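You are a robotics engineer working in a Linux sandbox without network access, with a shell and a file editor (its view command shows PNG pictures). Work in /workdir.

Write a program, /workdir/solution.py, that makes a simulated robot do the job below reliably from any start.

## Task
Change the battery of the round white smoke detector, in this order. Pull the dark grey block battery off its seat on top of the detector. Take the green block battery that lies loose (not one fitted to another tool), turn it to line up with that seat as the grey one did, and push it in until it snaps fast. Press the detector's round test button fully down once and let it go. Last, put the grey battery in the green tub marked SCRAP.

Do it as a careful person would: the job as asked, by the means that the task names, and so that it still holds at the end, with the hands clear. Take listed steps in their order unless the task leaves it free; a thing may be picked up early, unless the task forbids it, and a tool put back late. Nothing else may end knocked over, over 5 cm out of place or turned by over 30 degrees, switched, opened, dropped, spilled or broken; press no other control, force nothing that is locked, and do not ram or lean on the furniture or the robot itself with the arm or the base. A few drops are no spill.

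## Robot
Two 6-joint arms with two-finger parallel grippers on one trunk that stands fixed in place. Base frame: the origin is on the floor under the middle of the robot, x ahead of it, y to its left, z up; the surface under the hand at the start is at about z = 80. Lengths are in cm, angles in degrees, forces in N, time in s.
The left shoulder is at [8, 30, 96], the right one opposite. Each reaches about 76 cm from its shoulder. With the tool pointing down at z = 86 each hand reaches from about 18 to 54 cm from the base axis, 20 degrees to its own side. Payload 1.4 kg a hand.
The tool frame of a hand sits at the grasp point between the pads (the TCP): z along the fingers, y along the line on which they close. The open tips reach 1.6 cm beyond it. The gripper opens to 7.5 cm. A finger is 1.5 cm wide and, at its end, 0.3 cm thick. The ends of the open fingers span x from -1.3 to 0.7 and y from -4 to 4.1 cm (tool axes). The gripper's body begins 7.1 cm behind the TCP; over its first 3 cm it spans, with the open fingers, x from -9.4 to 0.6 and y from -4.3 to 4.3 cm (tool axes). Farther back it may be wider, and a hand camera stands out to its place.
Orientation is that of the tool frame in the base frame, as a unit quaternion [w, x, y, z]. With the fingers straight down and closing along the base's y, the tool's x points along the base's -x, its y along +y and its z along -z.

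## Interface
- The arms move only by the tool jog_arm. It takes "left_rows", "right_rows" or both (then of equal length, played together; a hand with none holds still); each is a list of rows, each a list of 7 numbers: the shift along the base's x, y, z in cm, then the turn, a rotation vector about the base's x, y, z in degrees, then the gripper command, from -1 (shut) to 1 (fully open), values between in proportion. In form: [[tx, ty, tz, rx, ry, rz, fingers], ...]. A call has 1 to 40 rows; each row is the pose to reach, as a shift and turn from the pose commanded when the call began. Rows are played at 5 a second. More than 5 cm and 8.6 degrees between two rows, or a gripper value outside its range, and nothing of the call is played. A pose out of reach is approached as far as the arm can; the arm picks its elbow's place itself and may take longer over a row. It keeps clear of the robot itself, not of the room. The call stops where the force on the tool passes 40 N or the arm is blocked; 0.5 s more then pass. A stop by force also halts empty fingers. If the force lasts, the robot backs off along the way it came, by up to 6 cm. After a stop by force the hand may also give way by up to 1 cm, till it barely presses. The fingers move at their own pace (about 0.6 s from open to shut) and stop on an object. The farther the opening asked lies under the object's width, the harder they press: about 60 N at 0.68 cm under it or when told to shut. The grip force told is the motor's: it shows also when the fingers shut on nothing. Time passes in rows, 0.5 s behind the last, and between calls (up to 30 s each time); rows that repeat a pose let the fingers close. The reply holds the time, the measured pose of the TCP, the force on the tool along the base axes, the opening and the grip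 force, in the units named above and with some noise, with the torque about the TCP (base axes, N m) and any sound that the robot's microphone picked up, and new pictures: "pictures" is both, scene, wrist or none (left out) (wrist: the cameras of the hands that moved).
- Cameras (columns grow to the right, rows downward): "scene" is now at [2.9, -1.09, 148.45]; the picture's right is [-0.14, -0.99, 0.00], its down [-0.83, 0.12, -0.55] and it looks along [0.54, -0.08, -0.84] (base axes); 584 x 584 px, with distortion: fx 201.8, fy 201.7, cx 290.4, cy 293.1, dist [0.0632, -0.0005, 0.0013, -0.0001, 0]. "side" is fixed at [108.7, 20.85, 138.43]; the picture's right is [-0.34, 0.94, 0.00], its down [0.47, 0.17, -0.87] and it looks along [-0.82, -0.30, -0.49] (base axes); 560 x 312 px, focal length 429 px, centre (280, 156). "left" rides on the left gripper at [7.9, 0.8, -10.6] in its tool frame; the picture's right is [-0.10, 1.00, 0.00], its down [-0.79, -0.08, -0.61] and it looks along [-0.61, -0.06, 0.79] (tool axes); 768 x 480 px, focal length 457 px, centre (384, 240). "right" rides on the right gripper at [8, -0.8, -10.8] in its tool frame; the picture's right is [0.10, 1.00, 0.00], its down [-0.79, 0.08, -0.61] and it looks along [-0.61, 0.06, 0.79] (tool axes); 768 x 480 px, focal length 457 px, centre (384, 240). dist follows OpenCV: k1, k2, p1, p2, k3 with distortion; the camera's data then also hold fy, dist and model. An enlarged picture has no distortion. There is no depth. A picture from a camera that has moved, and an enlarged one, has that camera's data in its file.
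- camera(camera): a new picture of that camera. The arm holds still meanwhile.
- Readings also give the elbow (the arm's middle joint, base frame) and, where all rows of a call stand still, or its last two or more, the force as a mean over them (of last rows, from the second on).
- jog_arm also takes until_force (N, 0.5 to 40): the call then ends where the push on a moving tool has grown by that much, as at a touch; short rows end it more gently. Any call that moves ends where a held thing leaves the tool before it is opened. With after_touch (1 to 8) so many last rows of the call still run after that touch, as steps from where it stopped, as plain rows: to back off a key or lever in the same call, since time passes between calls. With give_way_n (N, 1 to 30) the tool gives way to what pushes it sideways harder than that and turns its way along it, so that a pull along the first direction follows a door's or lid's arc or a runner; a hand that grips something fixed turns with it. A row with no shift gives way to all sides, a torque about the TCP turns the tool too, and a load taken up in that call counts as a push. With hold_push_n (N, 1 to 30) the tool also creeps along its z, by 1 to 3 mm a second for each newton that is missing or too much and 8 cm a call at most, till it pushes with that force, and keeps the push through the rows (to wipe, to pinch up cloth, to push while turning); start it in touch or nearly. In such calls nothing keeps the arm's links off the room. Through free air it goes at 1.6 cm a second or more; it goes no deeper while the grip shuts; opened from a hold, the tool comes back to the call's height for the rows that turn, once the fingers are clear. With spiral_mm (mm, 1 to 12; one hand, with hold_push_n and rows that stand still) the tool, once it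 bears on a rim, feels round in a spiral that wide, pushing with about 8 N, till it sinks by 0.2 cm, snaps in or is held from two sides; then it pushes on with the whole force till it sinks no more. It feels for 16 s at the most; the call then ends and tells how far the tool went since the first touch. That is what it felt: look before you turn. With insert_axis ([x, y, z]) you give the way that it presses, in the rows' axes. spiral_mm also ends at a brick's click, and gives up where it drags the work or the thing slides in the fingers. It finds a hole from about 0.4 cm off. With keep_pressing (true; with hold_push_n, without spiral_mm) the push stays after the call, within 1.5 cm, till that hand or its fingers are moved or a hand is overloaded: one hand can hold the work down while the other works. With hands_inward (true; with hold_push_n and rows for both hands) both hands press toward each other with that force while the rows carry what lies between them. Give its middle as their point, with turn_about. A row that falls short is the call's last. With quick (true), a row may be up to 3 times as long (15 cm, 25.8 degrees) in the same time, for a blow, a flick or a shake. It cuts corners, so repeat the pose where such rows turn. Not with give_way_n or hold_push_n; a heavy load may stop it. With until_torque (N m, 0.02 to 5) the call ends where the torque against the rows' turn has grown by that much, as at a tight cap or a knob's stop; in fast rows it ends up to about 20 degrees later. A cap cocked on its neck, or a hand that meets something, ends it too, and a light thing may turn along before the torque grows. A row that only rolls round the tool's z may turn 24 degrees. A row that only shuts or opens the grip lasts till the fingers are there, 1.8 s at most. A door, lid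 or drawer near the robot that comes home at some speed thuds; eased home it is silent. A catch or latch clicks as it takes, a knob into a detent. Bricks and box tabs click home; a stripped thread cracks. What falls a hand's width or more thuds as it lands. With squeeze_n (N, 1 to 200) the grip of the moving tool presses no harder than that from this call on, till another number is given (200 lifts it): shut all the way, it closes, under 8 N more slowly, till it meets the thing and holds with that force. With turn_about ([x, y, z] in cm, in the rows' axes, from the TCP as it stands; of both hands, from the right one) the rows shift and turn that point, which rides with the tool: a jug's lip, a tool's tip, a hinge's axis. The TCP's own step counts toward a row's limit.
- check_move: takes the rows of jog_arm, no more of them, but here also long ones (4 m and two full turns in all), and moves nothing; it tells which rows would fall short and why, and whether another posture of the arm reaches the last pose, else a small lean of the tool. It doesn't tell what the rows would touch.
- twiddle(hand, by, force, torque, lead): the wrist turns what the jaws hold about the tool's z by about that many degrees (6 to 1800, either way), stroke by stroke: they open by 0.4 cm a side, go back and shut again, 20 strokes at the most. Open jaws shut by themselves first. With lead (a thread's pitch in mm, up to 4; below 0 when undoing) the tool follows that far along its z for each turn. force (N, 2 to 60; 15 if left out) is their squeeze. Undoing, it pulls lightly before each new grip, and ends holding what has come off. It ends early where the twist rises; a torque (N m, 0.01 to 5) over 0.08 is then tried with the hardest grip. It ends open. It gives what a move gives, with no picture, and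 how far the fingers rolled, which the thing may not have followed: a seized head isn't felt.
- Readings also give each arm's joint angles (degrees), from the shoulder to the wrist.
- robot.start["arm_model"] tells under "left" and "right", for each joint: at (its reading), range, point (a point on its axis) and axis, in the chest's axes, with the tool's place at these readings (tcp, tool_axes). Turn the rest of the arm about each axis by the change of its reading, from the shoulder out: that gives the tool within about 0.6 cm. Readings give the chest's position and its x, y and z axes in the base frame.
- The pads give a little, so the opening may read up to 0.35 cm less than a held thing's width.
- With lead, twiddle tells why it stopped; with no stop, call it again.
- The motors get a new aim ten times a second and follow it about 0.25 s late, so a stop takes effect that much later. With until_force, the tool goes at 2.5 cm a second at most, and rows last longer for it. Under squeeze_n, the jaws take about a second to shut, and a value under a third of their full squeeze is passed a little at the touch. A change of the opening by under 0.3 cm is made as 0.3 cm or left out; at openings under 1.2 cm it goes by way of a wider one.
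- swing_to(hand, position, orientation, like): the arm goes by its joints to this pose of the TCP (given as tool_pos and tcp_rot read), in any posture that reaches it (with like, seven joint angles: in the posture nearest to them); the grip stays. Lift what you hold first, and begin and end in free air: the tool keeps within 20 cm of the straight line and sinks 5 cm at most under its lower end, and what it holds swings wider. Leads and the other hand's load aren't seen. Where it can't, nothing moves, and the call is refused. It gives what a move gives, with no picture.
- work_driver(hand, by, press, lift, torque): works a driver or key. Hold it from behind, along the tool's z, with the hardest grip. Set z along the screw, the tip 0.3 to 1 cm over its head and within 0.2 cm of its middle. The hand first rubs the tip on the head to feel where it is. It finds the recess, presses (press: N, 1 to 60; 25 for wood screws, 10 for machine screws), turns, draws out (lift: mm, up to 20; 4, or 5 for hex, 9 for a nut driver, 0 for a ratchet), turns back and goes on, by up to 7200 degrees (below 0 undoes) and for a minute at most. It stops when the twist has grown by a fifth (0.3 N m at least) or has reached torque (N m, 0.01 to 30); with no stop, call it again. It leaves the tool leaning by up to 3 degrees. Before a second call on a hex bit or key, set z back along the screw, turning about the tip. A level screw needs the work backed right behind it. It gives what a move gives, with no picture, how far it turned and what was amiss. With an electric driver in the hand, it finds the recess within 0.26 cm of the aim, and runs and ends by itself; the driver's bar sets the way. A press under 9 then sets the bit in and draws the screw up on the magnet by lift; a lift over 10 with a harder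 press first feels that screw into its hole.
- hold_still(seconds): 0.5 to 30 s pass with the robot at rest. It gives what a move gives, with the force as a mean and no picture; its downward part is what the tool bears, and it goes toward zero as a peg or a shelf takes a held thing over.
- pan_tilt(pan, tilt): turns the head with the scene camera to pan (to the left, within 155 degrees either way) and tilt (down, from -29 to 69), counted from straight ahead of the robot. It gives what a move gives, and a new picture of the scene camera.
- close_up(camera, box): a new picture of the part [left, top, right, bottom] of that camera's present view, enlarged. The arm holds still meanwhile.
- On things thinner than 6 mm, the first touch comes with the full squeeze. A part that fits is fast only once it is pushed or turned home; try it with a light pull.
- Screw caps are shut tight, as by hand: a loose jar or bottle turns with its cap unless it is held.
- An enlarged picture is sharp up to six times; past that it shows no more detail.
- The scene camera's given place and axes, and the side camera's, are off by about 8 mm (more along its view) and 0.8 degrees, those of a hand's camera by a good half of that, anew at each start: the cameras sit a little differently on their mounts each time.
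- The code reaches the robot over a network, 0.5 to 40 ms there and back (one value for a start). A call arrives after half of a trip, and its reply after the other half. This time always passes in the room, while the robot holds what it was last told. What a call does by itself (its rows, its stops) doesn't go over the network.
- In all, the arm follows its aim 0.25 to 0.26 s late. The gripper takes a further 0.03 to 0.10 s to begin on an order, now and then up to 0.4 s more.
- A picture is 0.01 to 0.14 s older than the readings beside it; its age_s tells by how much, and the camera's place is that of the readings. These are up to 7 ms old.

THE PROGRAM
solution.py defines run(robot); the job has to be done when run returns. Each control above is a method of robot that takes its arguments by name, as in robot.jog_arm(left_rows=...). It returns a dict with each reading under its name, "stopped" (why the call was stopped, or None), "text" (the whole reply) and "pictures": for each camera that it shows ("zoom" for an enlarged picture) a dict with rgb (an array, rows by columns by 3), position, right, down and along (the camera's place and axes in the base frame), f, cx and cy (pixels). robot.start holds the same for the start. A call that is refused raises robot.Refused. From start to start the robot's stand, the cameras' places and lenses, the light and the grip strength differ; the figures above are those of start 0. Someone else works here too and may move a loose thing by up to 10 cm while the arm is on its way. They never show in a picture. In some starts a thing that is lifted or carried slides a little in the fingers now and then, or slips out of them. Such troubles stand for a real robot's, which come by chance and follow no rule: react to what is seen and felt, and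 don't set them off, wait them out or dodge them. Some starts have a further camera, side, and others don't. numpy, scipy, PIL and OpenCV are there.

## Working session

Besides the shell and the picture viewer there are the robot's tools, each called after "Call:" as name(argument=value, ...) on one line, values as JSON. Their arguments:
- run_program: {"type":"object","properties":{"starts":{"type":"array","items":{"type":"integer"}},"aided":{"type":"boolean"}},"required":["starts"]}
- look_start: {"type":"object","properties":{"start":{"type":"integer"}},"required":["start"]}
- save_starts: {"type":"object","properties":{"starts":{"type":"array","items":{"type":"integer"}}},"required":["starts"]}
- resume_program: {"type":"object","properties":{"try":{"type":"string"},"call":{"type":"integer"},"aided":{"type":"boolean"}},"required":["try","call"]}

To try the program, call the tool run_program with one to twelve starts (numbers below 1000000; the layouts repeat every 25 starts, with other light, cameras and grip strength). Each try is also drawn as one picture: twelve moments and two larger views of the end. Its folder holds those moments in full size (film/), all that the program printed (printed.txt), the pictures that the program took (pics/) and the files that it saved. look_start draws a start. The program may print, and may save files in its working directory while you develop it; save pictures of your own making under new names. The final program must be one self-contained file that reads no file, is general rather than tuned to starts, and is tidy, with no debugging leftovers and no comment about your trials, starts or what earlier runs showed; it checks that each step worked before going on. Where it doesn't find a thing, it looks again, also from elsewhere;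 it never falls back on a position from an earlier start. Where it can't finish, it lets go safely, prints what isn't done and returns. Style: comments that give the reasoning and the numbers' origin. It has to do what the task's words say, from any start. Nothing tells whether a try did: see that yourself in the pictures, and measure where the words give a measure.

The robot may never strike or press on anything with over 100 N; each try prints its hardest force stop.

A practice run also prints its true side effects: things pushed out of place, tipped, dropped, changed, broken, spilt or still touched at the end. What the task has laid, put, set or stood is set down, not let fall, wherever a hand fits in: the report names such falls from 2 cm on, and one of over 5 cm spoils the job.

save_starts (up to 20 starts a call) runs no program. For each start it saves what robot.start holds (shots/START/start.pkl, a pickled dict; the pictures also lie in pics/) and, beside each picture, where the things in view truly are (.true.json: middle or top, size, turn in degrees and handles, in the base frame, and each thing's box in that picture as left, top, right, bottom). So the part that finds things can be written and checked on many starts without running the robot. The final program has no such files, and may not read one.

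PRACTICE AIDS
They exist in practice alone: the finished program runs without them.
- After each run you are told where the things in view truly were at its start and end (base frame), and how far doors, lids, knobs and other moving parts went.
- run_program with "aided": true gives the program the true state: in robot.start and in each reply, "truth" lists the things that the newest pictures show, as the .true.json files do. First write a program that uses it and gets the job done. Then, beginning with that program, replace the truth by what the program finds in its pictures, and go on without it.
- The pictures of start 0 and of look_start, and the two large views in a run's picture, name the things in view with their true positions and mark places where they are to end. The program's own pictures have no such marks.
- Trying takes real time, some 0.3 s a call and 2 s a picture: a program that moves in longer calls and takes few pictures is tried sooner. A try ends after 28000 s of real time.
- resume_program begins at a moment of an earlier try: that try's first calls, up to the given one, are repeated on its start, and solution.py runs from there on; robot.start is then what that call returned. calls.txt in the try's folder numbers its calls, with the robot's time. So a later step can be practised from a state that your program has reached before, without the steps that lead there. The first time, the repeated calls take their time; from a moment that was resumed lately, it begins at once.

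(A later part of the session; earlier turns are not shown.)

```bash
cd /workdir; sed -n 420,860p dev/sol.py
```

```text
    fine = view.reduced(guess.p, 8 * thing.detail)
    return fit._replace(pose=refine(fine, thing, fit.pose, spread, guess).pose)


# --------------------------------------------------------------------------------------- scene

STANCES = Pose(), Pose(R=turn(90 * AHEAD)), Pose(R=turn(90 * LEFT))   # flat, on its side, on end
FLIPS = [Pose(R=turn(180 * axis)) for axis in (0 * UP, UP, AHEAD, LEFT)]   # all of one outline
DRUM = np.concatenate([ring(height * UP, RADIUS, 12)[:, 0] for height in (0, TOP)])
CELL = 0.2                               # of the map of the tub's floor
VAGUE = (2, 2, 2, 3, 3, 4)               # how far a pose may be off, from head to hand
ROUGH = (1, 1, 1, 2.5, 2.5, 4)           # ... once that hand's readings have been set right
NEAR = (0.3, 0.3, 0.3, 1.5, 1.5, 2)      # ... at a further look from nearly the same place
TUMBLED = (1, 1, 1, 15, 15, 15)          # ... and where a battery may lean on something


def tone(view, thing, battery, channel):
    """A channel's value on a battery, away from its edges and the print along its middle.

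    Glare can bleach the green one's whole top, so there the deepest quarter counts.
    """
    pixels = view.project(battery.points(corners(0.55 * BATTERY)))
    return np.percentile(view.sample(channel, pixels[None]), 25 if thing is NEW else 50)


def has_colour(view, thing, battery):
    """The green battery reads 0.4 to 0.8, the tub 0.3, the grey one about 0, copper under -0.2."""
    greenness = -tone(view, thing, battery, "green")
    return greenness > 0.25 if thing is NEW else -0.12 < greenness < 0.15


def stands_out(view, thing, battery):
    """Whether a battery has its colour, and differs from most of what lies around it."""
    outside = corners(BATTERY + [1.0, 1.0, 0.0])
    pixels = view.project(battery.points(np.r_[outside, outside * [0, 1, 1], outside * [1, 0, 1]]))
    around = view.sample(thing.channel, pixels[None])[0, view.shows(pixels)]
    return (len(around) >= len(pixels) / 2 and has_colour(view, thing, battery)
            and np.percentile(around, 40) - tone(view, thing, battery, thing.channel) > 0.2)


def top_strip(view, battery, half_length, half_width):
    """The strip along a battery's top that bears its print, as if seen from straight above."""
    x, y = np.meshgrid(*(np.arange(-half, half, 0.05) for half in (half_length, half_width)))
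    points = np.dstack([x, y, np.full_like(x, BATTERY[2])])
    return view.sample("light", view.project(battery.points(points)))


def nearest_flip(battery, other):
    return max((battery @ flip for flip in FLIPS), key=lambda pose: np.sum(pose.R * other.R))


def room_in_tub(points):
    """How far points, in the tub's axes, keep inside its walls or else above its rim."""
    return np.maximum(np.min((INSIDE - np.abs(points))[..., :2], -1), points[..., 2] - TUB[2])


class Scene(dict):
    """The newest pose of each thing, and the means to find it in a view from above."""

    lettering = None                      # the grey battery's print, as it read on the seat
    copper = np.empty((0, 3))             # points on the other scrap, in the tub's axes

    def seat(self):
        return self[DETECTOR] @ SEAT

    def on_seat(self, thing):
        return np.linalg.norm(self[thing].p - self.seat().p) < 0.8

    def in_tub(self, point):
        return np.all(np.abs(self[SCRAP].local(point)[:2]) < TUB[:2])

    def is_resting(self, battery):
        """Whether a battery reaches down to the bench or the detector; wrong fits tend to float."""
        support = TOP if apart(battery.p, self[DETECTOR].p) < RADIUS + 1.5 else 0.0
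        return -0.9 < battery.p[2] - extent(battery, UP) - BENCH < support + 0.9

    def gap(self, points, moving):
        """The least room between these points and the things that stand still."""
        gaps = []
        for top, radius in ((TOP * UP, RADIUS), (BUTTON, BUTTON_RADIUS)):
            top = self[DETECTOR].points(top)
            gaps.append(np.maximum(apart(points, top) - radius, points[..., 2] - top[2]))
        for thing, half in ((SCRAP, TUB), (OLD, BATTERY), (NEW, BATTERY)):
            if thing is not moving:
                gaps.append(np.max(np.abs(self[thing].local(points)) - half, -1))
        return np.min(gaps)

    def gap_in_tub(self, points):
        """The least room between these points and the walls, or the scrap; that may be touched."""
        points = self[SCRAP].local(points)
        low = points[points[:, 2] < 2 - TUB[2]]
        return np.min(apart(low[:, None], self.copper), initial=room_in_tub(points).min())

    def masked(self, view, thing, point):
        """Leave out of a view what may hide a battery at this point; gives what to seek there."""
        if self.in_tub(point):                 # on that dark floor only its colour sets it off
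            view.hide(self[SCRAP].points(corners(INSIDE - (0.4, 0.4, 0))[1::2]), all_but=True)
            return thing._replace(channel="colour")
        view.hide(self[SCRAP].points(corners(TUB)))            # no edge shows against it either
        outward = (point - self[DETECTOR].p) * [1, 1, 0]
        if np.linalg.norm(outward) > RADIUS and outward @ (view.camera.p - point) < 0:
            view.hide(self[DETECTOR].points(DRUM))
        return thing

    # On the bench

    def grounded(self, view, thing, pose):
        """Slide a pose along the line of sight till it rests on detector, tub floor or bench."""
        rest, height = squared(pose, UP).R, TUB[2] if thing is SCRAP else 0.0
        if thing in BATTERIES:
            height = extent(Pose(R=rest), UP) + TUB_FLOOR * self.in_tub(pose.p)
            on_top = view.at_height(pose.p, BENCH + TOP + height)
            if apart(on_top, self[DETECTOR].p) < RADIUS - 0.7:
                return Pose(on_top, rest)
        return Pose(view.at_height(pose.p, BENCH + height), rest)

    def guesses(self, view, thing, point):
        """The ways in which a thing may rest where this point is seen."""
        if thing is DETECTOR:                  # its slots repeat every 15 degrees
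            poses = [level(point, yaw) for yaw in range(-6, 7, 3)]
        elif thing is SCRAP:
            poses = [level(point, yaw) for yaw in range(-90, 90, 6)]
        else:
            poses = [level(point, yaw) @ stance for yaw in range(-90, 90, 10) for stance in STANCES]
        return [self.grounded(view, thing, pose) for pose in poses]

    def fit_near(self, view, thing, point):
        """The best fit of a thing near a point, in whichever way it may rest."""
        def fit(guesses, radius):
            reduced = view.reduced(point, 1.5 * thing.detail)
            return best(refine(reduced, thing, squared(pose, UP), (1.5, 1.5, 1.5, 1, 1, 5))
                        for pose in search(view, thing, guesses, radius)[:5])

        guesses = self.guesses(view, thing, point)
        if thing in BATTERIES:
            self.masked(view, thing, point)
        else:              # the camera may be 3 cm off along its view, which shows in large things
            sight = unit(point - view.camera.p)
            guesses = [guess.shifted(1.5 * k * sight) for guess in guesses for k in range(-2, 3)]
        found = fit(guesses, 3)
        if thing is DETECTOR:
            found = fit([found.pose @ level((0, 0, 0), yaw) for yaw in range(0, 360, 15)], 0.3)
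        if thing in BATTERIES:                 # at the search's edge a wrong stance may have won
            found = best([found, fit(self.guesses(view, thing, found.pose.p), 1.5)])
            if GOOD < found.share < SURE:
                found = locate(view, thing, found.pose, TUMBLED, 1)
        return found._replace(pose=self.grounded(view, thing, found.pose))

    def candidates(self, thing, wide):
        """Where a thing may be: where it last was, then all over the bench, likeliest first."""
        if thing in self:
            yield self[thing].p
        elif thing is OLD:
            yield self.seat().p
        if thing in BATTERIES:
            wide.hide(self[SCRAP].points(corners(TUB)))
        places = [np.array([x, y, BENCH]) for x in (38, 49, 60) for y in range(-44, 45, 11)]
        guesses = [guess for place in places for guess in self.guesses(wide, thing, place)]
        for pose in search(wide, thing, guesses, 7):
            pose = self.grounded(wide, thing, pose)
            if thing is OLD and tone(wide, thing, pose, "colour") > COLOURED / 2:
                continue                       # wood in shadow is just as dark
            if thing not in BATTERIES or stands_out(wide, thing, pose):
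                yield pose.p

    def find(self, thing, wide, close_up):
        """Seek a thing in a wide view, and check up to six places in close-ups."""
        tried = []
        for point in self.candidates(thing, wide):
            if len(tried) == 6:
                break
            if any(apart(point, other) < 2 for other in tried):
                continue
            tried.append(point)
            view = close_up(point + corners(np.array([11.0, 15.0, 1.0])))
            fit = self.fit_near(view, thing, point)
            if thing not in BATTERIES:
                found = fit.shown * fit.share > GOOD + 0.1
            else:                              # a mere gap between two blocks has two of its edges
                found = fit.shown > 0.5 and fit.share > SURE and stands_out(view, thing, fit.pose)
            if found:
                self.note(view, thing, fit.pose)
                return True
        return False

    def note(self, view, thing, pose):
        self[thing] = self.oriented(view, pose) if thing is NEW else pose
        if thing is OLD and self.lettering is None and self.on_seat(OLD):
            self.lettering = top_strip(view, nearest_flip(pose, self.seat()), 1.75, 0.4)

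    def oriented(self, view, battery):
        """Tell the green battery's top and front by its print, which is like the grey one's.

        The print matches by about 0.95, read backwards by 0.75; a blank face lacks its contrast.
        So a face that is out of sight counts 0.3, and the way it lay before has a small lead.
        """
        def match(pose):
            if self.lettering is None or unit(view.camera.p - pose.p) @ pose.R[:, 2] < 0.35:
                return 0.3
            strip = top_strip(view, pose, 2.1, 0.7)
            contrast = min(2.5 * strip.std() / self.lettering.std(), 1)
            return contrast * cv2.matchTemplate(strip, self.lettering, cv2.TM_CCOEFF_NORMED).max()

        as_before = nearest_flip(battery, self.get(NEW, self.seat()))
        poses = [as_before @ flip for flip in FLIPS]
        return poses[np.argmax(np.array([match(pose) for pose in poses]) + [0.08, 0, 0, 0])]

    # In the tub

    def floor(self, view, channel, hidden):
        """A map of the tub's floor: its cells in the tub's axes, and how a channel reads there."""
        x, y = np.meshgrid(*(np.arange(-half, half, CELL) for half in INSIDE[:2]), indexing="ij")
        # The scrap is about 1.6 cm thick, so it is traced at half that height.
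        cells = np.dstack([x, y, np.full_like(x, TUB_FLOOR + 0.8 - TUB[2])])
        pixels = view.project(self[SCRAP].points(cells))
        self.masked(view, OLD, self[SCRAP].p)
        return cells, np.where(view.shows(pixels), view.sample(channel, pixels), hidden)

    def grey_in_tub(self, view):
        """Where the tub's floor shows a grey patch as wide as a battery is thick; or None."""
        cells, colour = self.floor(view, "colour", COLOURED)
        colour = cv2.blur(colour, (int(2 * BATTERY[2] / CELL),) * 2)
        greyest = colour < min(colour.min() + 0.05, COLOURED / 2)
        return self[SCRAP].points(np.median(cells[greyest], 0)) if greyest.any() else None

    def find_in_tub(self, view):
        """Find how the grey battery lies in the tub, where it may lean on other scrap."""
        point = self.grey_in_tub(view)
        if point is None:
            return False
        sought = self.masked(view, OLD, point)
        guesses = [level(point, yaw) @ stance for yaw in range(-90, 90, 10) for stance in STANCES]
        starts = search(view, sought, guesses, 2)[:4]
        fit = best(locate(view, sought, pose, TUMBLED, 1) for pose in starts)
        self[OLD] = self.grounded(view, OLD, fit.pose)         # the pads will set it straight
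        cells, green = self.floor(view, "green", 0.0)
        self.copper = cells[green > 0.2]
        return True

    def free_floor(self, view, battery, fingers):
        """How to shift a battery from the tub's middle to where the floor has most room.

        Its pose and the fingers' points, which keep 1 cm from the walls, are in the tub's axes.
        """
        cells, green = self.floor(view, "green", 0.0)
        shifts, bare = cells * [1, 1, 0], green < 0
        footprint = np.array([extent(battery, LEFT) + 0.6, extent(battery, AHEAD) + 0.3])
        window = tuple(np.round(2 * footprint / CELL).astype(int) | 1)
        room = cv2.blur(bare.astype(np.float32), window, borderType=cv2.BORDER_CONSTANT)
        body = shifts[:, :, None] + np.r_[fingers, battery.points(corners(BATTERY))]
        room[room_in_tub(body).min(-1) < 1] = -1
        return shifts.reshape(-1, 3)[np.argmax(room - 0.005 * np.linalg.norm(shifts, axis=2))]


# ---------------------------------------------------------------------------------------- arms

STIFFNESS = np.array([80, 80, 80, 10, 10, 10.0])         # N m a radian, from pushing on the bench
STICKING = np.array([0.25, 0.85, 0.6, 0.4, 0.4, 0.3])    # degrees of lag before a joint gives way
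DOWN = np.diag([-1.0, 1.0, -1.0])                        # fingers down, closing along y
OPEN = 7.5
ELBOW, STRAIGHT = 2, 14.0                                # that joint, and its angle when stretched
STRETCH = 9.5         # an arm lets off when it is 12 cm from its aim; readings may be 2.5 cm off


class Setback(Exception):
    """A step went wrong; the scene has to be looked at anew before it is tried again."""


class Surprise(Setback):
    """A thing was seen to lie otherwise than planned for; it is enough to plan again."""


class Link:
    """The robot, with its newest readings and what it has heard."""

    def __init__(self, robot):
        self.robot, self.readings, self.sounds = robot, robot.start, []

    def call(self, control, **arguments):
        try:
            reply = getattr(self.robot, control)(**arguments)
        except self.robot.Refused as refusal:
            raise Setback(f"{control} was refused: {refusal}") from None
        if "left_tool_pos" in reply:
            self.readings = reply
        self.sounds += re.findall(r"heard: (.*)", reply.get("text", ""))
        return reply

    def heard(self, sound):
        return any(sound in entry for entry in self.sounds)


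class Head:
    """The head's camera, turned to the bench; its close-ups have no distortion."""

    def __init__(self, link):
        self.link = link
        self.whole = View.of(link.call("pan_tilt", pan=0, tilt=55)["pictures"]["scene"])

    def look(self, around):
        reply = self.link.call("close_up", camera="scene", box=self.whole.box_around(around))
        return View.of(reply["pictures"]["zoom"])


class Chain:
    """An arm's joints, after robot.start["arm_model"]."""

    def __init__(self, model, chest):
        used = np.any(model["axis"], axis=1)
        self.axes, self.points, self.home, self.range = (
            np.array(model[key], float)[used] for key in ("axis", "point", "at", "range"))
        self.range[ELBOW, 0] = STRAIGHT + 8
        self.chest = chest
        self.tool = Pose(model["tcp"], turn(angles(np.transpose(model["tool_axes"]))))

    def forward(self, joints):
        """The tool's pose, and how it changes with each degree of each joint."""
        frame, axes, points = self.chest, [], []
        turns = turn(unit(self.axes) * (joints - self.home)[:, None])
        for axis, point, matrix in zip(self.axes, self.points, turns):
            axes.append(frame.R @ axis)
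            points.append(frame.points(point))
            frame = frame @ Pose(point - matrix @ point, matrix)
        tool = frame @ self.tool
        return tool, np.c_[np.radians(np.cross(axes, tool.p - points)), axes].T

    def solve(self, pose):
        """Joint angles for a pose, whatever their limits; None if the arm is too short."""
        joints = self.home.copy()
        for _ in range(30):
            tool, effect = self.forward(joints)
            miss = pose - tool
            if np.abs(miss).max() < 1e-3:
                return joints
            step = np.linalg.lstsq(effect, miss, rcond=None)[0]
            joints += step * min(1, 20 / np.abs(step).max())
        return None

    def elbow(self, pose):
        joints = self.solve(pose)
        return STRAIGHT if joints is None else joints[ELBOW]

    def wind_up(self, joints, push):
        """How far beyond these angles to aim for a downward push at the finger tips.

        The joints are springs of unequal strength, so aiming straight down would skid.
        """
        tool, effect = self.forward(joints)
        force = -push * UP
        load = np.r_[np.degrees(force) / 100, np.cross(TIP / 100 * tool.R[:, 2], force)]
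        return np.degrees(effect.T @ load / STIFFNESS)


class Arm:
    """One arm. Its poses are in the head camera's frame, which the readings are corrected to."""

    def __init__(self, link, name):
        self.link, self.name, self.side = link, name, 1 if name == "left" else -1
        start = link.readings
        chest = Pose(start["chest position"], np.transpose(start["chest axes"]))
        self.chain = Chain(start["arm_model"][name], chest)
        self.aim = self.reading()              # the pose last commanded: rows count from it
        self.opening = OPEN
        self.held, self.grasp = None, None     # a thing in the fingers, and its pose in the tool
        self.offset, self.twist = np.zeros(3), np.eye(3)       # from the readings to the truth
        self.aligned = False
        self.tried = []                        # tool poses that have not led to a grasp
        self.mount = Fit(Pose(), 0.0, 0.0)     # where the hand's camera sees its own tool
        self.whole = None                      # that camera's whole view, in the tool's axes
        self.take_in(start["pictures"][name])

    def reading(self):
        w, x, y, z = self.link.readings[self.name + "_tcp_rot"]
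        return Pose(self.link.readings[self.name + "_tool_pos"],
                    Rotation.from_quat([x, y, z, w]).as_matrix())

    def pose(self):
        reading = self.reading()
        return Pose(reading.p + self.offset, self.twist @ reading.R)

    def as_read(self, pose):
        return Pose(pose.p - self.offset, self.twist.T @ pose.R)

    def width(self):
        return self.link.readings[self.name + "_width"]

    def load(self):
        return self.pose() @ self.grasp

    def holding(self, battery):
        """The tool's pose that has the held battery at this one."""
        return battery @ self.grasp.inverse()

    def margin(self, pose, push=0.0, lift=0.0):
        """Degrees that the joints have to spare here, also when pushing down or lifted.

        Those of the elbow count only a quarter: the arm is unsteady well before it is straight.
        """
        joints, lifted = (self.chain.solve(self.as_read(pose.raised(up))) for up in (0, lift))
        if joints is None or lifted is None:
            return -np.inf
        used = np.array([joints, joints + self.chain.wind_up(joints, push), lifted])
        spare = np.minimum(used - self.chain.range[:, 0], self.chain.range[:, 1] - used)
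        spare[:, ELBOW] /= 4
        return spare.min()

    # Moving

    def paced(self, step, pace):
        """The shares of a straight step that its rows reach: at most pace cm and 6 degrees apart.

        If a nearly straight elbow turns fast, the hand strays from its reading by several
        centimetres for a second or two. At 0.7 degrees a row it does not, however straight.
        """
        shares = np.linspace(0, 1, 17)
        elbow = np.array([self.chain.elbow(self.aim + share * step) for share in shares])
        allowed = np.interp(np.minimum(elbow[1:], elbow[:-1]), (25, 45, 70), (0.7, 2, 5))
        even = max(np.linalg.norm(step[:3]) / pace, np.linalg.norm(step[3:]) / 6) * np.diff(shares)
        rows = np.r_[0, np.cumsum(np.maximum(even, np.abs(np.diff(elbow)) / allowed))]
        return np.interp(np.linspace(0, rows[-1], int(rows[-1]) + 2)[1:], rows, shares)

    def command(self, aim, pace=2.5, rest=1):
        """Jog straight to an aim, and repeat the last row to come to rest."""
        step = aim - self.aim
        path = [self.aim + share * step for share in self.paced(step, pace)] + rest * [aim]
        while path:
            leg, path = path[:40], path[40:]
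            rows = [[*map(float, pose - self.aim), 2 * self.opening / OPEN - 1] for pose in leg]
            reply = self.link.call("jog_arm", **{self.name + "_rows": rows})
            # After a stop the robot aims at where it is; a row out of reach is its call's last.
            stopped, short = reply["stopped"], re.search(r"out of reach\D*(\d+)", reply["text"])
            self.aim = self.reading() if stopped else leg[int(short[1]) - 1 if short else -1]
            if self.held and self.width() < 1.2:               # a battery is 1.7 at its thinnest
                thing, self.held = self.held, None
                raise Setback(f"{thing.name} slipped out of the {self.name} hand")
            if stopped:
                raise Setback(f"the {self.name} arm stopped: {stopped}")
            if short and not aim.is_near(self.aim, 2, 6):
                raise Setback(f"the {self.name} arm does not reach that far")

    def fingers(self, opening):
```

```bash
cd /workdir; sed -n 860,1290p dev/sol.py
```

```text
    def fingers(self, opening):
        self.opening = opening
        self.command(self.aim, rest=3)

    def go(self, pose, pace=2.5):
        """Move to a pose, aiming past it by the lag that friction and sag will leave.

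        The present lag is kept, except that a joint which has to turn back is first relieved
        of it. Only 0.4 of its sticking is added, as more makes it overshoot.
        """
        target, now = self.as_read(pose), self.reading()
        joints = self.chain.solve(target)
        if joints is None:
            raise Setback(f"the {self.name} arm does not reach that far")
        effect = self.chain.forward(joints)[1]
        way, lag = np.linalg.solve(effect, np.c_[target - now, self.aim - now]).T
        lag = np.clip(lag, -2.2 * STICKING, 2.2 * STICKING)
        due = np.clip(way / (0.25 * STICKING), -1, 1)
        lag += due * np.maximum(0.4 * STICKING - np.sign(way) * lag, 0)
        self.command(target + effect @ lag, pace)

    def via(self, pose, pace=2.5):
        """Go by a waypoint, drawn in toward the shoulder as far as the arm's reach demands."""
        inward = unit((self.chain.chest.points(self.chain.points[0]) - pose.p) * [1, 1, 0])
        nearer = (pose.shifted(step * inward) for step in range(12))
        self.go(next((near for near in nearer if self.margin(near) > 0), pose), pace)

    def settle(self, pose, within=0.1, pace=1.0):
        """Correct until the tool is this near sideways, and twice that in height."""
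        for _ in range(6):
            self.go(pose, pace)
            miss = pose - self.pose()
            if (np.linalg.norm(miss[:2]) < within and abs(miss[2]) < 2 * within
                    and np.linalg.norm(miss[3:]) < 8 * within):
                return
        if np.linalg.norm(miss[:3]) > 0.8:
            raise Setback(f"the {self.name} hand does not get to its place")

    def touch_down(self, pose, doubt=0.0):
        """Lower the tool till it rests on something near this pose, with 2 to 3 N.

        The force reading is mostly friction at that level; but the arm gives about 3 mm a
        newton, so a touch shows plainly as a tool that no longer follows its aim.
        """
        self.settle(pose.raised(doubt + 0.7), 0.15)
        self.go(pose.raised(doubt), 0.5)
        heights = [self.reading().p[2]]
        while len(heights) < 3 or heights[-3] - heights[-1] > 0.2:
            if self.pose().p[2] < pose.p[2] - 1.5:
                raise Setback(f"the {self.name} hand finds nothing to rest on")
            self.command(self.aim.raised(-0.35), rest=0)
            heights.append(self.reading().p[2])

    def push(self, anchor, force, pace=1.0):
        """Push down (or pull up, below 0) with so many newtons, from a reading at rest."""
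        joints = self.chain.solve(anchor)
        if joints is None:
            raise Setback(f"the {self.name} arm is stretched too far")
        wind, rest = self.chain.wind_up(joints, force), self.chain.forward(joints)[0]
        stretch = np.linalg.norm(self.chain.forward(joints + wind)[0].p - rest.p)
        wind *= STRETCH / max(stretch, STRETCH)
        self.command(anchor + (self.chain.forward(joints + wind)[0] - rest), pace)

    # Seeing

    def look(self, around=None):
        """A view from the hand's camera: the whole one, or a close-up of these points."""
        if around is None:
            picture = self.link.call("camera", camera=self.name)["pictures"][self.name]
            self.take_in(picture)
        else:
            box = self.whole.box_around(self.mount.pose.points(self.pose().local(around)))
            picture = self.link.call("close_up", camera=self.name, box=box)["pictures"]["zoom"]
        view = View.of(picture, self.pose() @ (self.reading() @ self.mount.pose).inverse())
        for side in (-1, 1):
            for part in (FINGER[1:], np.r_[FINGER[[0, 1, 5]], FINGER_ROOT]):
                view.hide(self.pose().points(finger_points(part, side, self.width())))
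        view.hide(self.pose().points(RACKS))
        return view

    def take_in(self, picture):
        """The camera sits up to 1 cm off its given place; the open fingers show how."""
        self.whole = View.of(picture, self.reading().inverse())
        if self.width() > OPEN - 0.05 and self.mount.share < 0.95:
            sight = unit(self.whole.camera.p)
            guesses = [Pose(depth * sight) for depth in np.arange(-1.6, 1.7, 0.4)]
            fits = [refine(self.whole, FINGERS, start, (1, 1, 1, 0.4, 0.4, 0.4))
                    for start in search(self.whole, FINGERS, guesses, 1.6)[:2]]
            self.mount = best([self.mount, *fits])

    def look_past_load(self, around=None):
        view = self.look(around)
        if self.held:
            view.hide(self.load().points(corners(BATTERY)))
        return view

    def see_load(self):
        """Find the held battery anew, as it can slide and pivot between the pads."""
        view = self.look(self.load().points(corners(BATTERY + 1.2)))
        view.camera = self.pose().inverse() @ view.camera
        fit = locate(view, self.held, self.grasp, (0.8, 0.1, 0.8, 1, 8, 1), 1.5)
        if fit.share < GOOD:
            raise Setback(f"{self.held.name} cannot be made out in the fingers")
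        # By calibration against the detector, this fit lies 1 % too far along the line of sight.
        self.grasp = fit.pose.shifted(0.01 * (view.camera.p - fit.pose.p))

    def align(self, seen, known):
        """Correct the readings so that the detector, as seen, stands level where it is known."""
        in_tool = self.pose().inverse() @ seen
        self.twist = known.R @ seen.R.T @ self.twist
        self.offset = self.offset + known.p - (self.pose() @ in_tool).p
        self.aligned = True


# -------------------------------------------------------------------------------------- grasps

# axis, sign: the battery's axis along which the fingers close; pitch: as in pitched();
# roll: how far their tips are swung to the left.
Way = namedtuple("Way", "axis sign pitch roll", defaults=[0])
HANDY = 22            # the pitch at which the arms reach farthest and the camera is well clear
PLAY = 1.4            # the fingers open this much wider than the battery: still clear of the button
# The hand's bulk beside its fingers: the underside of its body, and of its camera's case. The
# body's far edge gets 1.5 cm more, as that is how much it dips if the hand is a few degrees off.
BULK = np.array([(x, y, -7.1) for x in range(-7, 2, 2) for y in range(-6, 7, 3)]
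                + [(-10.5, y, -5.3) for y in range(-6, 7, 2)]
                + [(9.5, y, -9.0) for y in (-3, 0, 3)])


def pitched(pitch):
    """Fingers down, their tips swung ahead by this angle."""
    return turn(-pitch * LEFT) @ DOWN


def by_tip(tip, axes):
    return Pose(tip - TIP * axes[:, 2], axes)


def touching(point, axes):
    """The shut hand with the lower edge of its leaning tips on a point."""
    return Pose(point - axes @ FINGER[3], axes)


def on_top_of(battery, axes):
    return touching(battery.p + extent(battery, UP) * UP, axes)


def bearing(tool):
    """Which way a hand faces, whatever its pitch; 0 is ahead."""
    return np.degrees(np.arctan2(-tool.R[0, 1], tool.R[1, 1]))


def both_fingers(opening):
    """Points all over the fingers, in the tool's axes."""
    vertices = np.r_[FINGER, FINGER_ROOT]
    points = np.linspace(vertices[:, None], vertices, 7).reshape(-1, 3)
    return np.concatenate([finger_points(points, side, opening) for side in (-1, 1)])


def grasp_on(battery, way):
    """The tool's pose round a battery: the pads on its middle, the tips 4 mm off the ground."""
    across = way.sign * battery.R[:, way.axis]
    ahead = unit(np.cross(across, UP))
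    axes = turn(way.roll * AHEAD) @ pitched(way.pitch)
    lowest_corner = np.abs(axes[2, :2]) @ (0.6, BATTERY[way.axis])
    tip = (0.01 * way.pitch, 0, 0.4 + lowest_corner - extent(squared(battery, UP), UP))
    return (Pose(battery.p, np.c_[ahead, across, np.cross(ahead, across)])
            @ by_tip(np.array(tip), axes))


def opening_for(way):
    return 2 * BATTERY[way.axis] + PLAY


def ways_round(battery, leaning_back=(-15, -30), rolls=(0,)):
    """All grasps on a battery, handiest first: across its width, with the hand facing ahead."""
    ways = [Way(axis, sign, pitch, roll) for axis in range(3) if abs(battery.R[2, axis]) < 0.6
            for sign in (1, -1) for pitch in (HANDY, 30, 40, 10, 0, *leaning_back)
            for roll in rolls]
    return sorted(ways, key=lambda way: abs(bearing(grasp_on(battery, way)))
                  + 2 * abs(way.pitch - HANDY) + 6 * abs(way.roll) + 30 * (way.axis == 0))


def roomiest(options, margin):
    """The first option that leaves the joints 5 degrees to spare, else the roomiest, else None."""
    chosen, most = None, -1
    for option in options:
        spare = margin(option)
        if spare >= 5:
            return option
        if spare > most:
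            chosen, most = option, spare
    return chosen


def reachable(options, margin):
    chosen = roomiest(options, margin)
    if chosen is None:
        raise Setback("no posture of the arm reaches there")
    return chosen


# ----------------------------------------------------------------------------------------- job

PIN_FORCE = 14.0      # the battery holds with about 5 N, and has 2.6 times the pin's leverage
SNAP_FORCE = 20.0     # it snaps in at 12 to 15 N
BUTTON_FORCE = 10.0   # the button bottoms at under 5 N
DRAG_FORCE = 5.0      # well over the 2 N by which the joints' friction makes a push waver
TAPER = 18.0          # the slope of a finger's back
RIM_LIFT = 10.0       # takes a battery over the tub's rim with 3 cm to spare
SETBACKS = 14
WORKPLACE = corners(np.array([16.0, 42.0, 1.0])) + (48, 0, BENCH)      # all that the arms reach


class Job:
    def __init__(self, robot):
        self.link = Link(robot)
        self.arms = self.left, self.right = Arm(self.link, "left"), Arm(self.link, "right")
        self.head, self.scene = Head(self.link), Scene()
        self.front = None                      # the bench surely reaches this far toward the robot
        self.tub_stood = None
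        self.snapped = self.pressed = self.scrapped = False

    # Looking

    def survey(self):
        """Find everything anew with the head's camera, and what that misses with the hands'."""
        for arm in self.arms:
            self.retire(arm)
        wide = self.head.look(WORKPLACE)
        for thing in (DETECTOR, SCRAP, OLD, NEW):
            if not (self.scene.find(thing, wide, self.head.look)
                    or thing is OLD and self.peer_into_tub()
                    or any(self.seek(arm, thing) for arm in self.arms)):
                raise Setback(f"{thing.name} is not to be seen")
        for arm in self.arms:
            arm.aligned = False
        if self.front is None:                 # things are not stood at the very edge of a bench
            self.front = self.scene[DETECTOR].p[0] - RADIUS - 2.5
            self.tub_stood = self.scene[SCRAP].p

    def seek(self, arm, thing):
        """Look over an arm's half of the bench, from nearer and steeper than the head can."""
        self.travel(arm, Pose((36, 20 * arm.side, BENCH + 19), pitched(0)))
        found = self.scene.find(thing, arm.look(WORKPLACE), arm.look)
        self.retire(arm)
        return found

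    def peer_into_tub(self):
        """With the hand turned sideways, its camera sees all the floor and three of the rims."""
        arm = self.right
        middle = self.scene[SCRAP].p - 1.5 * AHEAD
        poses = [level(middle, yaw) @ Pose((-3.5, 0, height), pitched(pitch))
                 for yaw in (-90, 90, -60, 60) for height in (12, 9.5) for pitch in (-15, -22)]
        self.travel(arm, reachable(poses, arm.margin))
        found = self.scene.find_in_tub(self.see_tub(arm))
        self.retire(arm)
        return found

    def see_detector(self, arm, around=None):
        """Find the detector; as it stands level, that also shows how the hand truly leans."""
        view, known = arm.look_past_load(around), self.scene[DETECTOR]
        for thing in BATTERIES:
            if thing is not arm.held and apart(self.scene[thing].p, known.p) < RADIUS:
                view.hide(self.scene[thing].points(corners(BATTERY + 0.2)))
        fit = locate(view, DETECTOR, known, ROUGH if arm.aligned else VAGUE, 3.5)
        # Had it been turned by a slot or two, only its lamp and button would show that.
        view = view.reduced(known.p, 1.5 * DETECTOR.detail)
        shares = [refine(view, DETECTOR, fit.pose @ level((0, 0, 0), yaw), NEAR).share
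                  for yaw in (0, -30, -15, 15, 30)]
        if fit.share < GOOD or max(shares) > shares[0] + 0.05:
            raise Setback("the detector is not where it was")
        if arm.aligned:                        # from then on a change means that it was nudged
            known = level((*fit.pose.p[:2], BENCH), heading(fit.pose.R))
        arm.align(fit.pose, known)
        self.scene[DETECTOR] = known

    def see_tub(self, arm):
        """Find the tub, which stands level too; gives the view, set right by that."""
        view = arm.look_past_load()
        fit = locate(view, SCRAP, self.scene[SCRAP], (1.5, 1.5, 1, 3, 3, 3), 4)
        if fit.share < GOOD:
            raise Setback("the tub is not where it was")
        self.scene[SCRAP] = level((*fit.pose.p[:2], BENCH + TUB[2]), heading(fit.pose.R))
        arm.align(fit.pose, self.scene[SCRAP])
        view.camera = self.scene[SCRAP] @ fit.pose.inverse() @ view.camera
        return view

    def see_battery(self, arm, thing, spread, radius):
        def is_likely(fit, share):
            return (fit.share > share and has_colour(view, thing, fit.pose)
                    and (in_tub or fit.shown * fit.share > 0.95
                         or fit.shown > 0.5 and self.scene.is_resting(fit.pose)))

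        view, known = arm.look(), self.scene[thing]
        sought, in_tub = self.scene.masked(view, thing, known.p), self.scene.in_tub(known.p)
        if in_tub and not view.shows(view.project(known.p)):   # from low down the wall may hide it
            return
        fit = locate(view, sought, known, spread, radius)
        if not is_likely(fit, SURE):           # it may lie on another face, or lean on something
            fits = [locate(view, sought, known @ stance, TUMBLED, 3.5) for stance in STANCES]
            fits = [other for other in fits if is_likely(other, GOOD + 0.1 if in_tub else SURE)]
            if is_likely(fit, GOOD + 0.1):
                fits.append(fit._replace(share=fit.share + 0.08))
            if not fits:
                raise Setback(f"{thing.name} is not where it was")
            fit = best(fits)
        # Glare on its top can cost a battery its far edge, and so a few degrees of tilt.
        lying = squared(fit.pose, UP)
        seen = lying if np.linalg.norm((lying - fit.pose)[3:]) < 6 else fit.pose
        if in_tub:                             # too little of the rim shows here to steer by that
            seen = self.scene.grounded(view, thing, fit.pose)
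            self.scene[SCRAP] = self.scene[SCRAP].shifted((seen.p - known.p) * [1, 1, 0])
        self.scene[thing] = seen
        if not seen.is_near(known, 2.2, 12):
            self.scene.note(view, thing, seen)
            del arm.tried[-1:]                 # that pose was not at fault
            raise Surprise(f"{thing.name} lies otherwise than expected")

    # Moving with an empty hand

    def travel(self, arm, pose, opening=OPEN):
        """Up, across while the fingers are set, and down; their tips pass 2 cm over the tub."""
        now, height = arm.pose(), BENCH + 11
        if now.p[2] < height - 1.5:
            arm.via(now.raised(height - now.p[2]))
        arm.opening = opening
        if pose.p[2] < height - 1.5:
            arm.via(pose.raised(height - pose.p[2]), 4)
        arm.go(pose, 3)

    def retire(self, arm):
        """Park a hand high and outside, where it hides nothing of the bench from the head."""
        park = level((33, 40 * arm.side, BENCH + 20), 10 * arm.side) @ Pose(R=pitched(10))
        if np.linalg.norm(park.p - arm.pose().p) > 5:
            self.travel(arm, park)
            # Friction leaves it up to 0.5 cm and 1 degree behind; more, and the aim is miscounted.
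            if not arm.aim.is_near(arm.reading(), 0.8, 2):
                arm.aim = arm.reading()

    def first_look(self, arm):
        """See the detector from behind and above, where its slots, lamp and button all show.

        The hand may yet be 3 cm and 8 degrees off; if the near slots are cut off, it backs away.
        """
        def look_from(back, height):
            aside, yaws = (2, (0, -15, -30)) if arm is self.left else (-4, (15, 25, 40))
            spot = self.scene[DETECTOR].p + (-back, aside, TOP + height)
            poses = [Pose(spot, turn(yaw * UP) @ pitched(pitch))
                     for pitch in (25, 35) for yaw in yaws]
            self.travel(arm, reachable(poses, arm.margin))
            self.see_detector(arm)

        try:
            look_from(8.5, 6.5)
        except Setback:
            look_from(13, 8)

    def call_up(self, arm):
        """Give one arm the bench to itself, with its readings checked."""
        self.retire(self.right if arm is self.left else self.left)
        if not arm.aligned:
            self.first_look(arm)

    # Handling a battery

    def room(self, arm, thing, battery, tool, lift=5.0, drag=0.0):
        """What a hand at a battery has to spare, in degrees of the joints; 2 mm count as 5.

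        On the bench, its camera must also see the battery as it comes down.
        """
        if any(tool.is_near(other, 2, 5) for other in arm.tried):
            return -np.inf
        opening = 0.0 if drag else 2 * extent(battery, tool.R[:, 1]) + PLAY
        hand = tool.points(np.r_[both_fingers(opening), BULK])
        if self.scene.in_tub(battery.p):
            gap = self.scene.gap_in_tub(hand) / 3              # as the tub is seen from afar
        else:
            eye = tool.raised(2).points(arm.whole.camera.p)
            sight = np.concatenate(np.linspace(eye, battery.points(corners(0.6 * BATTERY)))[:-6])
            gap = min(self.scene.gap(np.r_[hand, sight], thing), hand[:, 2].min() - BENCH)
        return 25 * gap if gap < -0.1 else min(25 * gap, arm.margin(tool, drag, lift))

    def way_to_take(self, arm, thing, battery, handiest=None):
        """A grasp that also lifts a battery over the tub's rim; or None.

        In the tub the hand may lean away from a wall; but not far back, or the fingers' broad
        fronts would come down on other scrap.
        """
        ways = ways_round(battery)[:handiest]
        if self.scene.in_tub(battery.p):
            ways = ways_round(battery, leaning_back=(-8,), rolls=(0, 10, -10))
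        return roomiest(ways, lambda way: self.room(arm, thing, battery, grasp_on(battery, way),
                                                    lift=RIM_LIFT))

    def come_over(self, arm, thing, tool_at, opening):
        """Stop above the tool's pose at a battery, and see where that battery truly lies."""
        arm.tried.append(tool_at(self.scene[thing]))
        if self.scene.in_tub(self.scene[thing].p):
            if apart(self.scene[SCRAP].p, self.tub_stood) > 3:         # a try may nudge it by 1.5
                raise Setback(f"{thing.name} has fallen into the tub, and cannot be taken up")
            self.travel(arm, arm.tried[-1] @ Pose((0, 0, -9)))
            self.see_battery(arm, thing, ROUGH, 2)
            arm.opening = opening
            arm.settle(tool_at(self.scene[thing]).raised(7.5), 0.2)    # the tips just over the rim
        else:
            self.call_up(arm)
            self.travel(arm, tool_at(self.scene[thing]).raised(4.5), opening)
            self.see_battery(arm, thing, ROUGH, 3.5)

    def approach(self, arm, thing, way):
        """Come down to just over a battery with the fingers set, and take a last look."""
        arm.opening = opening_for(way)
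        arm.settle(grasp_on(self.scene[thing], way).raised(2.2), 0.2, 1.5)
        self.see_battery(arm, thing, NEAR, 1.5)

    def close_on(self, arm, thing, way):
        width = 2 * BATTERY[way.axis]
        arm.settle(grasp_on(self.scene[thing], way), 0.12)
        grasp = squared(arm.pose().inverse() @ self.scene[thing], LEFT)
        arm.fingers(0.0)
        if not width - 0.45 < arm.width() < width + 0.2:       # the pads give up to 0.35 cm
            raise Setback(f"the fingers did not close properly on {thing.name}")
        arm.held, arm.grasp = thing, Pose(grasp.p * [1, 0, 1], grasp.R)    # the pads centre it
        arm.tried.clear()

    def pick(self, arm, thing, way):
        self.come_over(arm, thing, lambda battery: grasp_on(battery, way), opening_for(way))
        self.approach(arm, thing, way)
        self.close_on(arm, thing, way)

    def carry(self, arm, battery):
```

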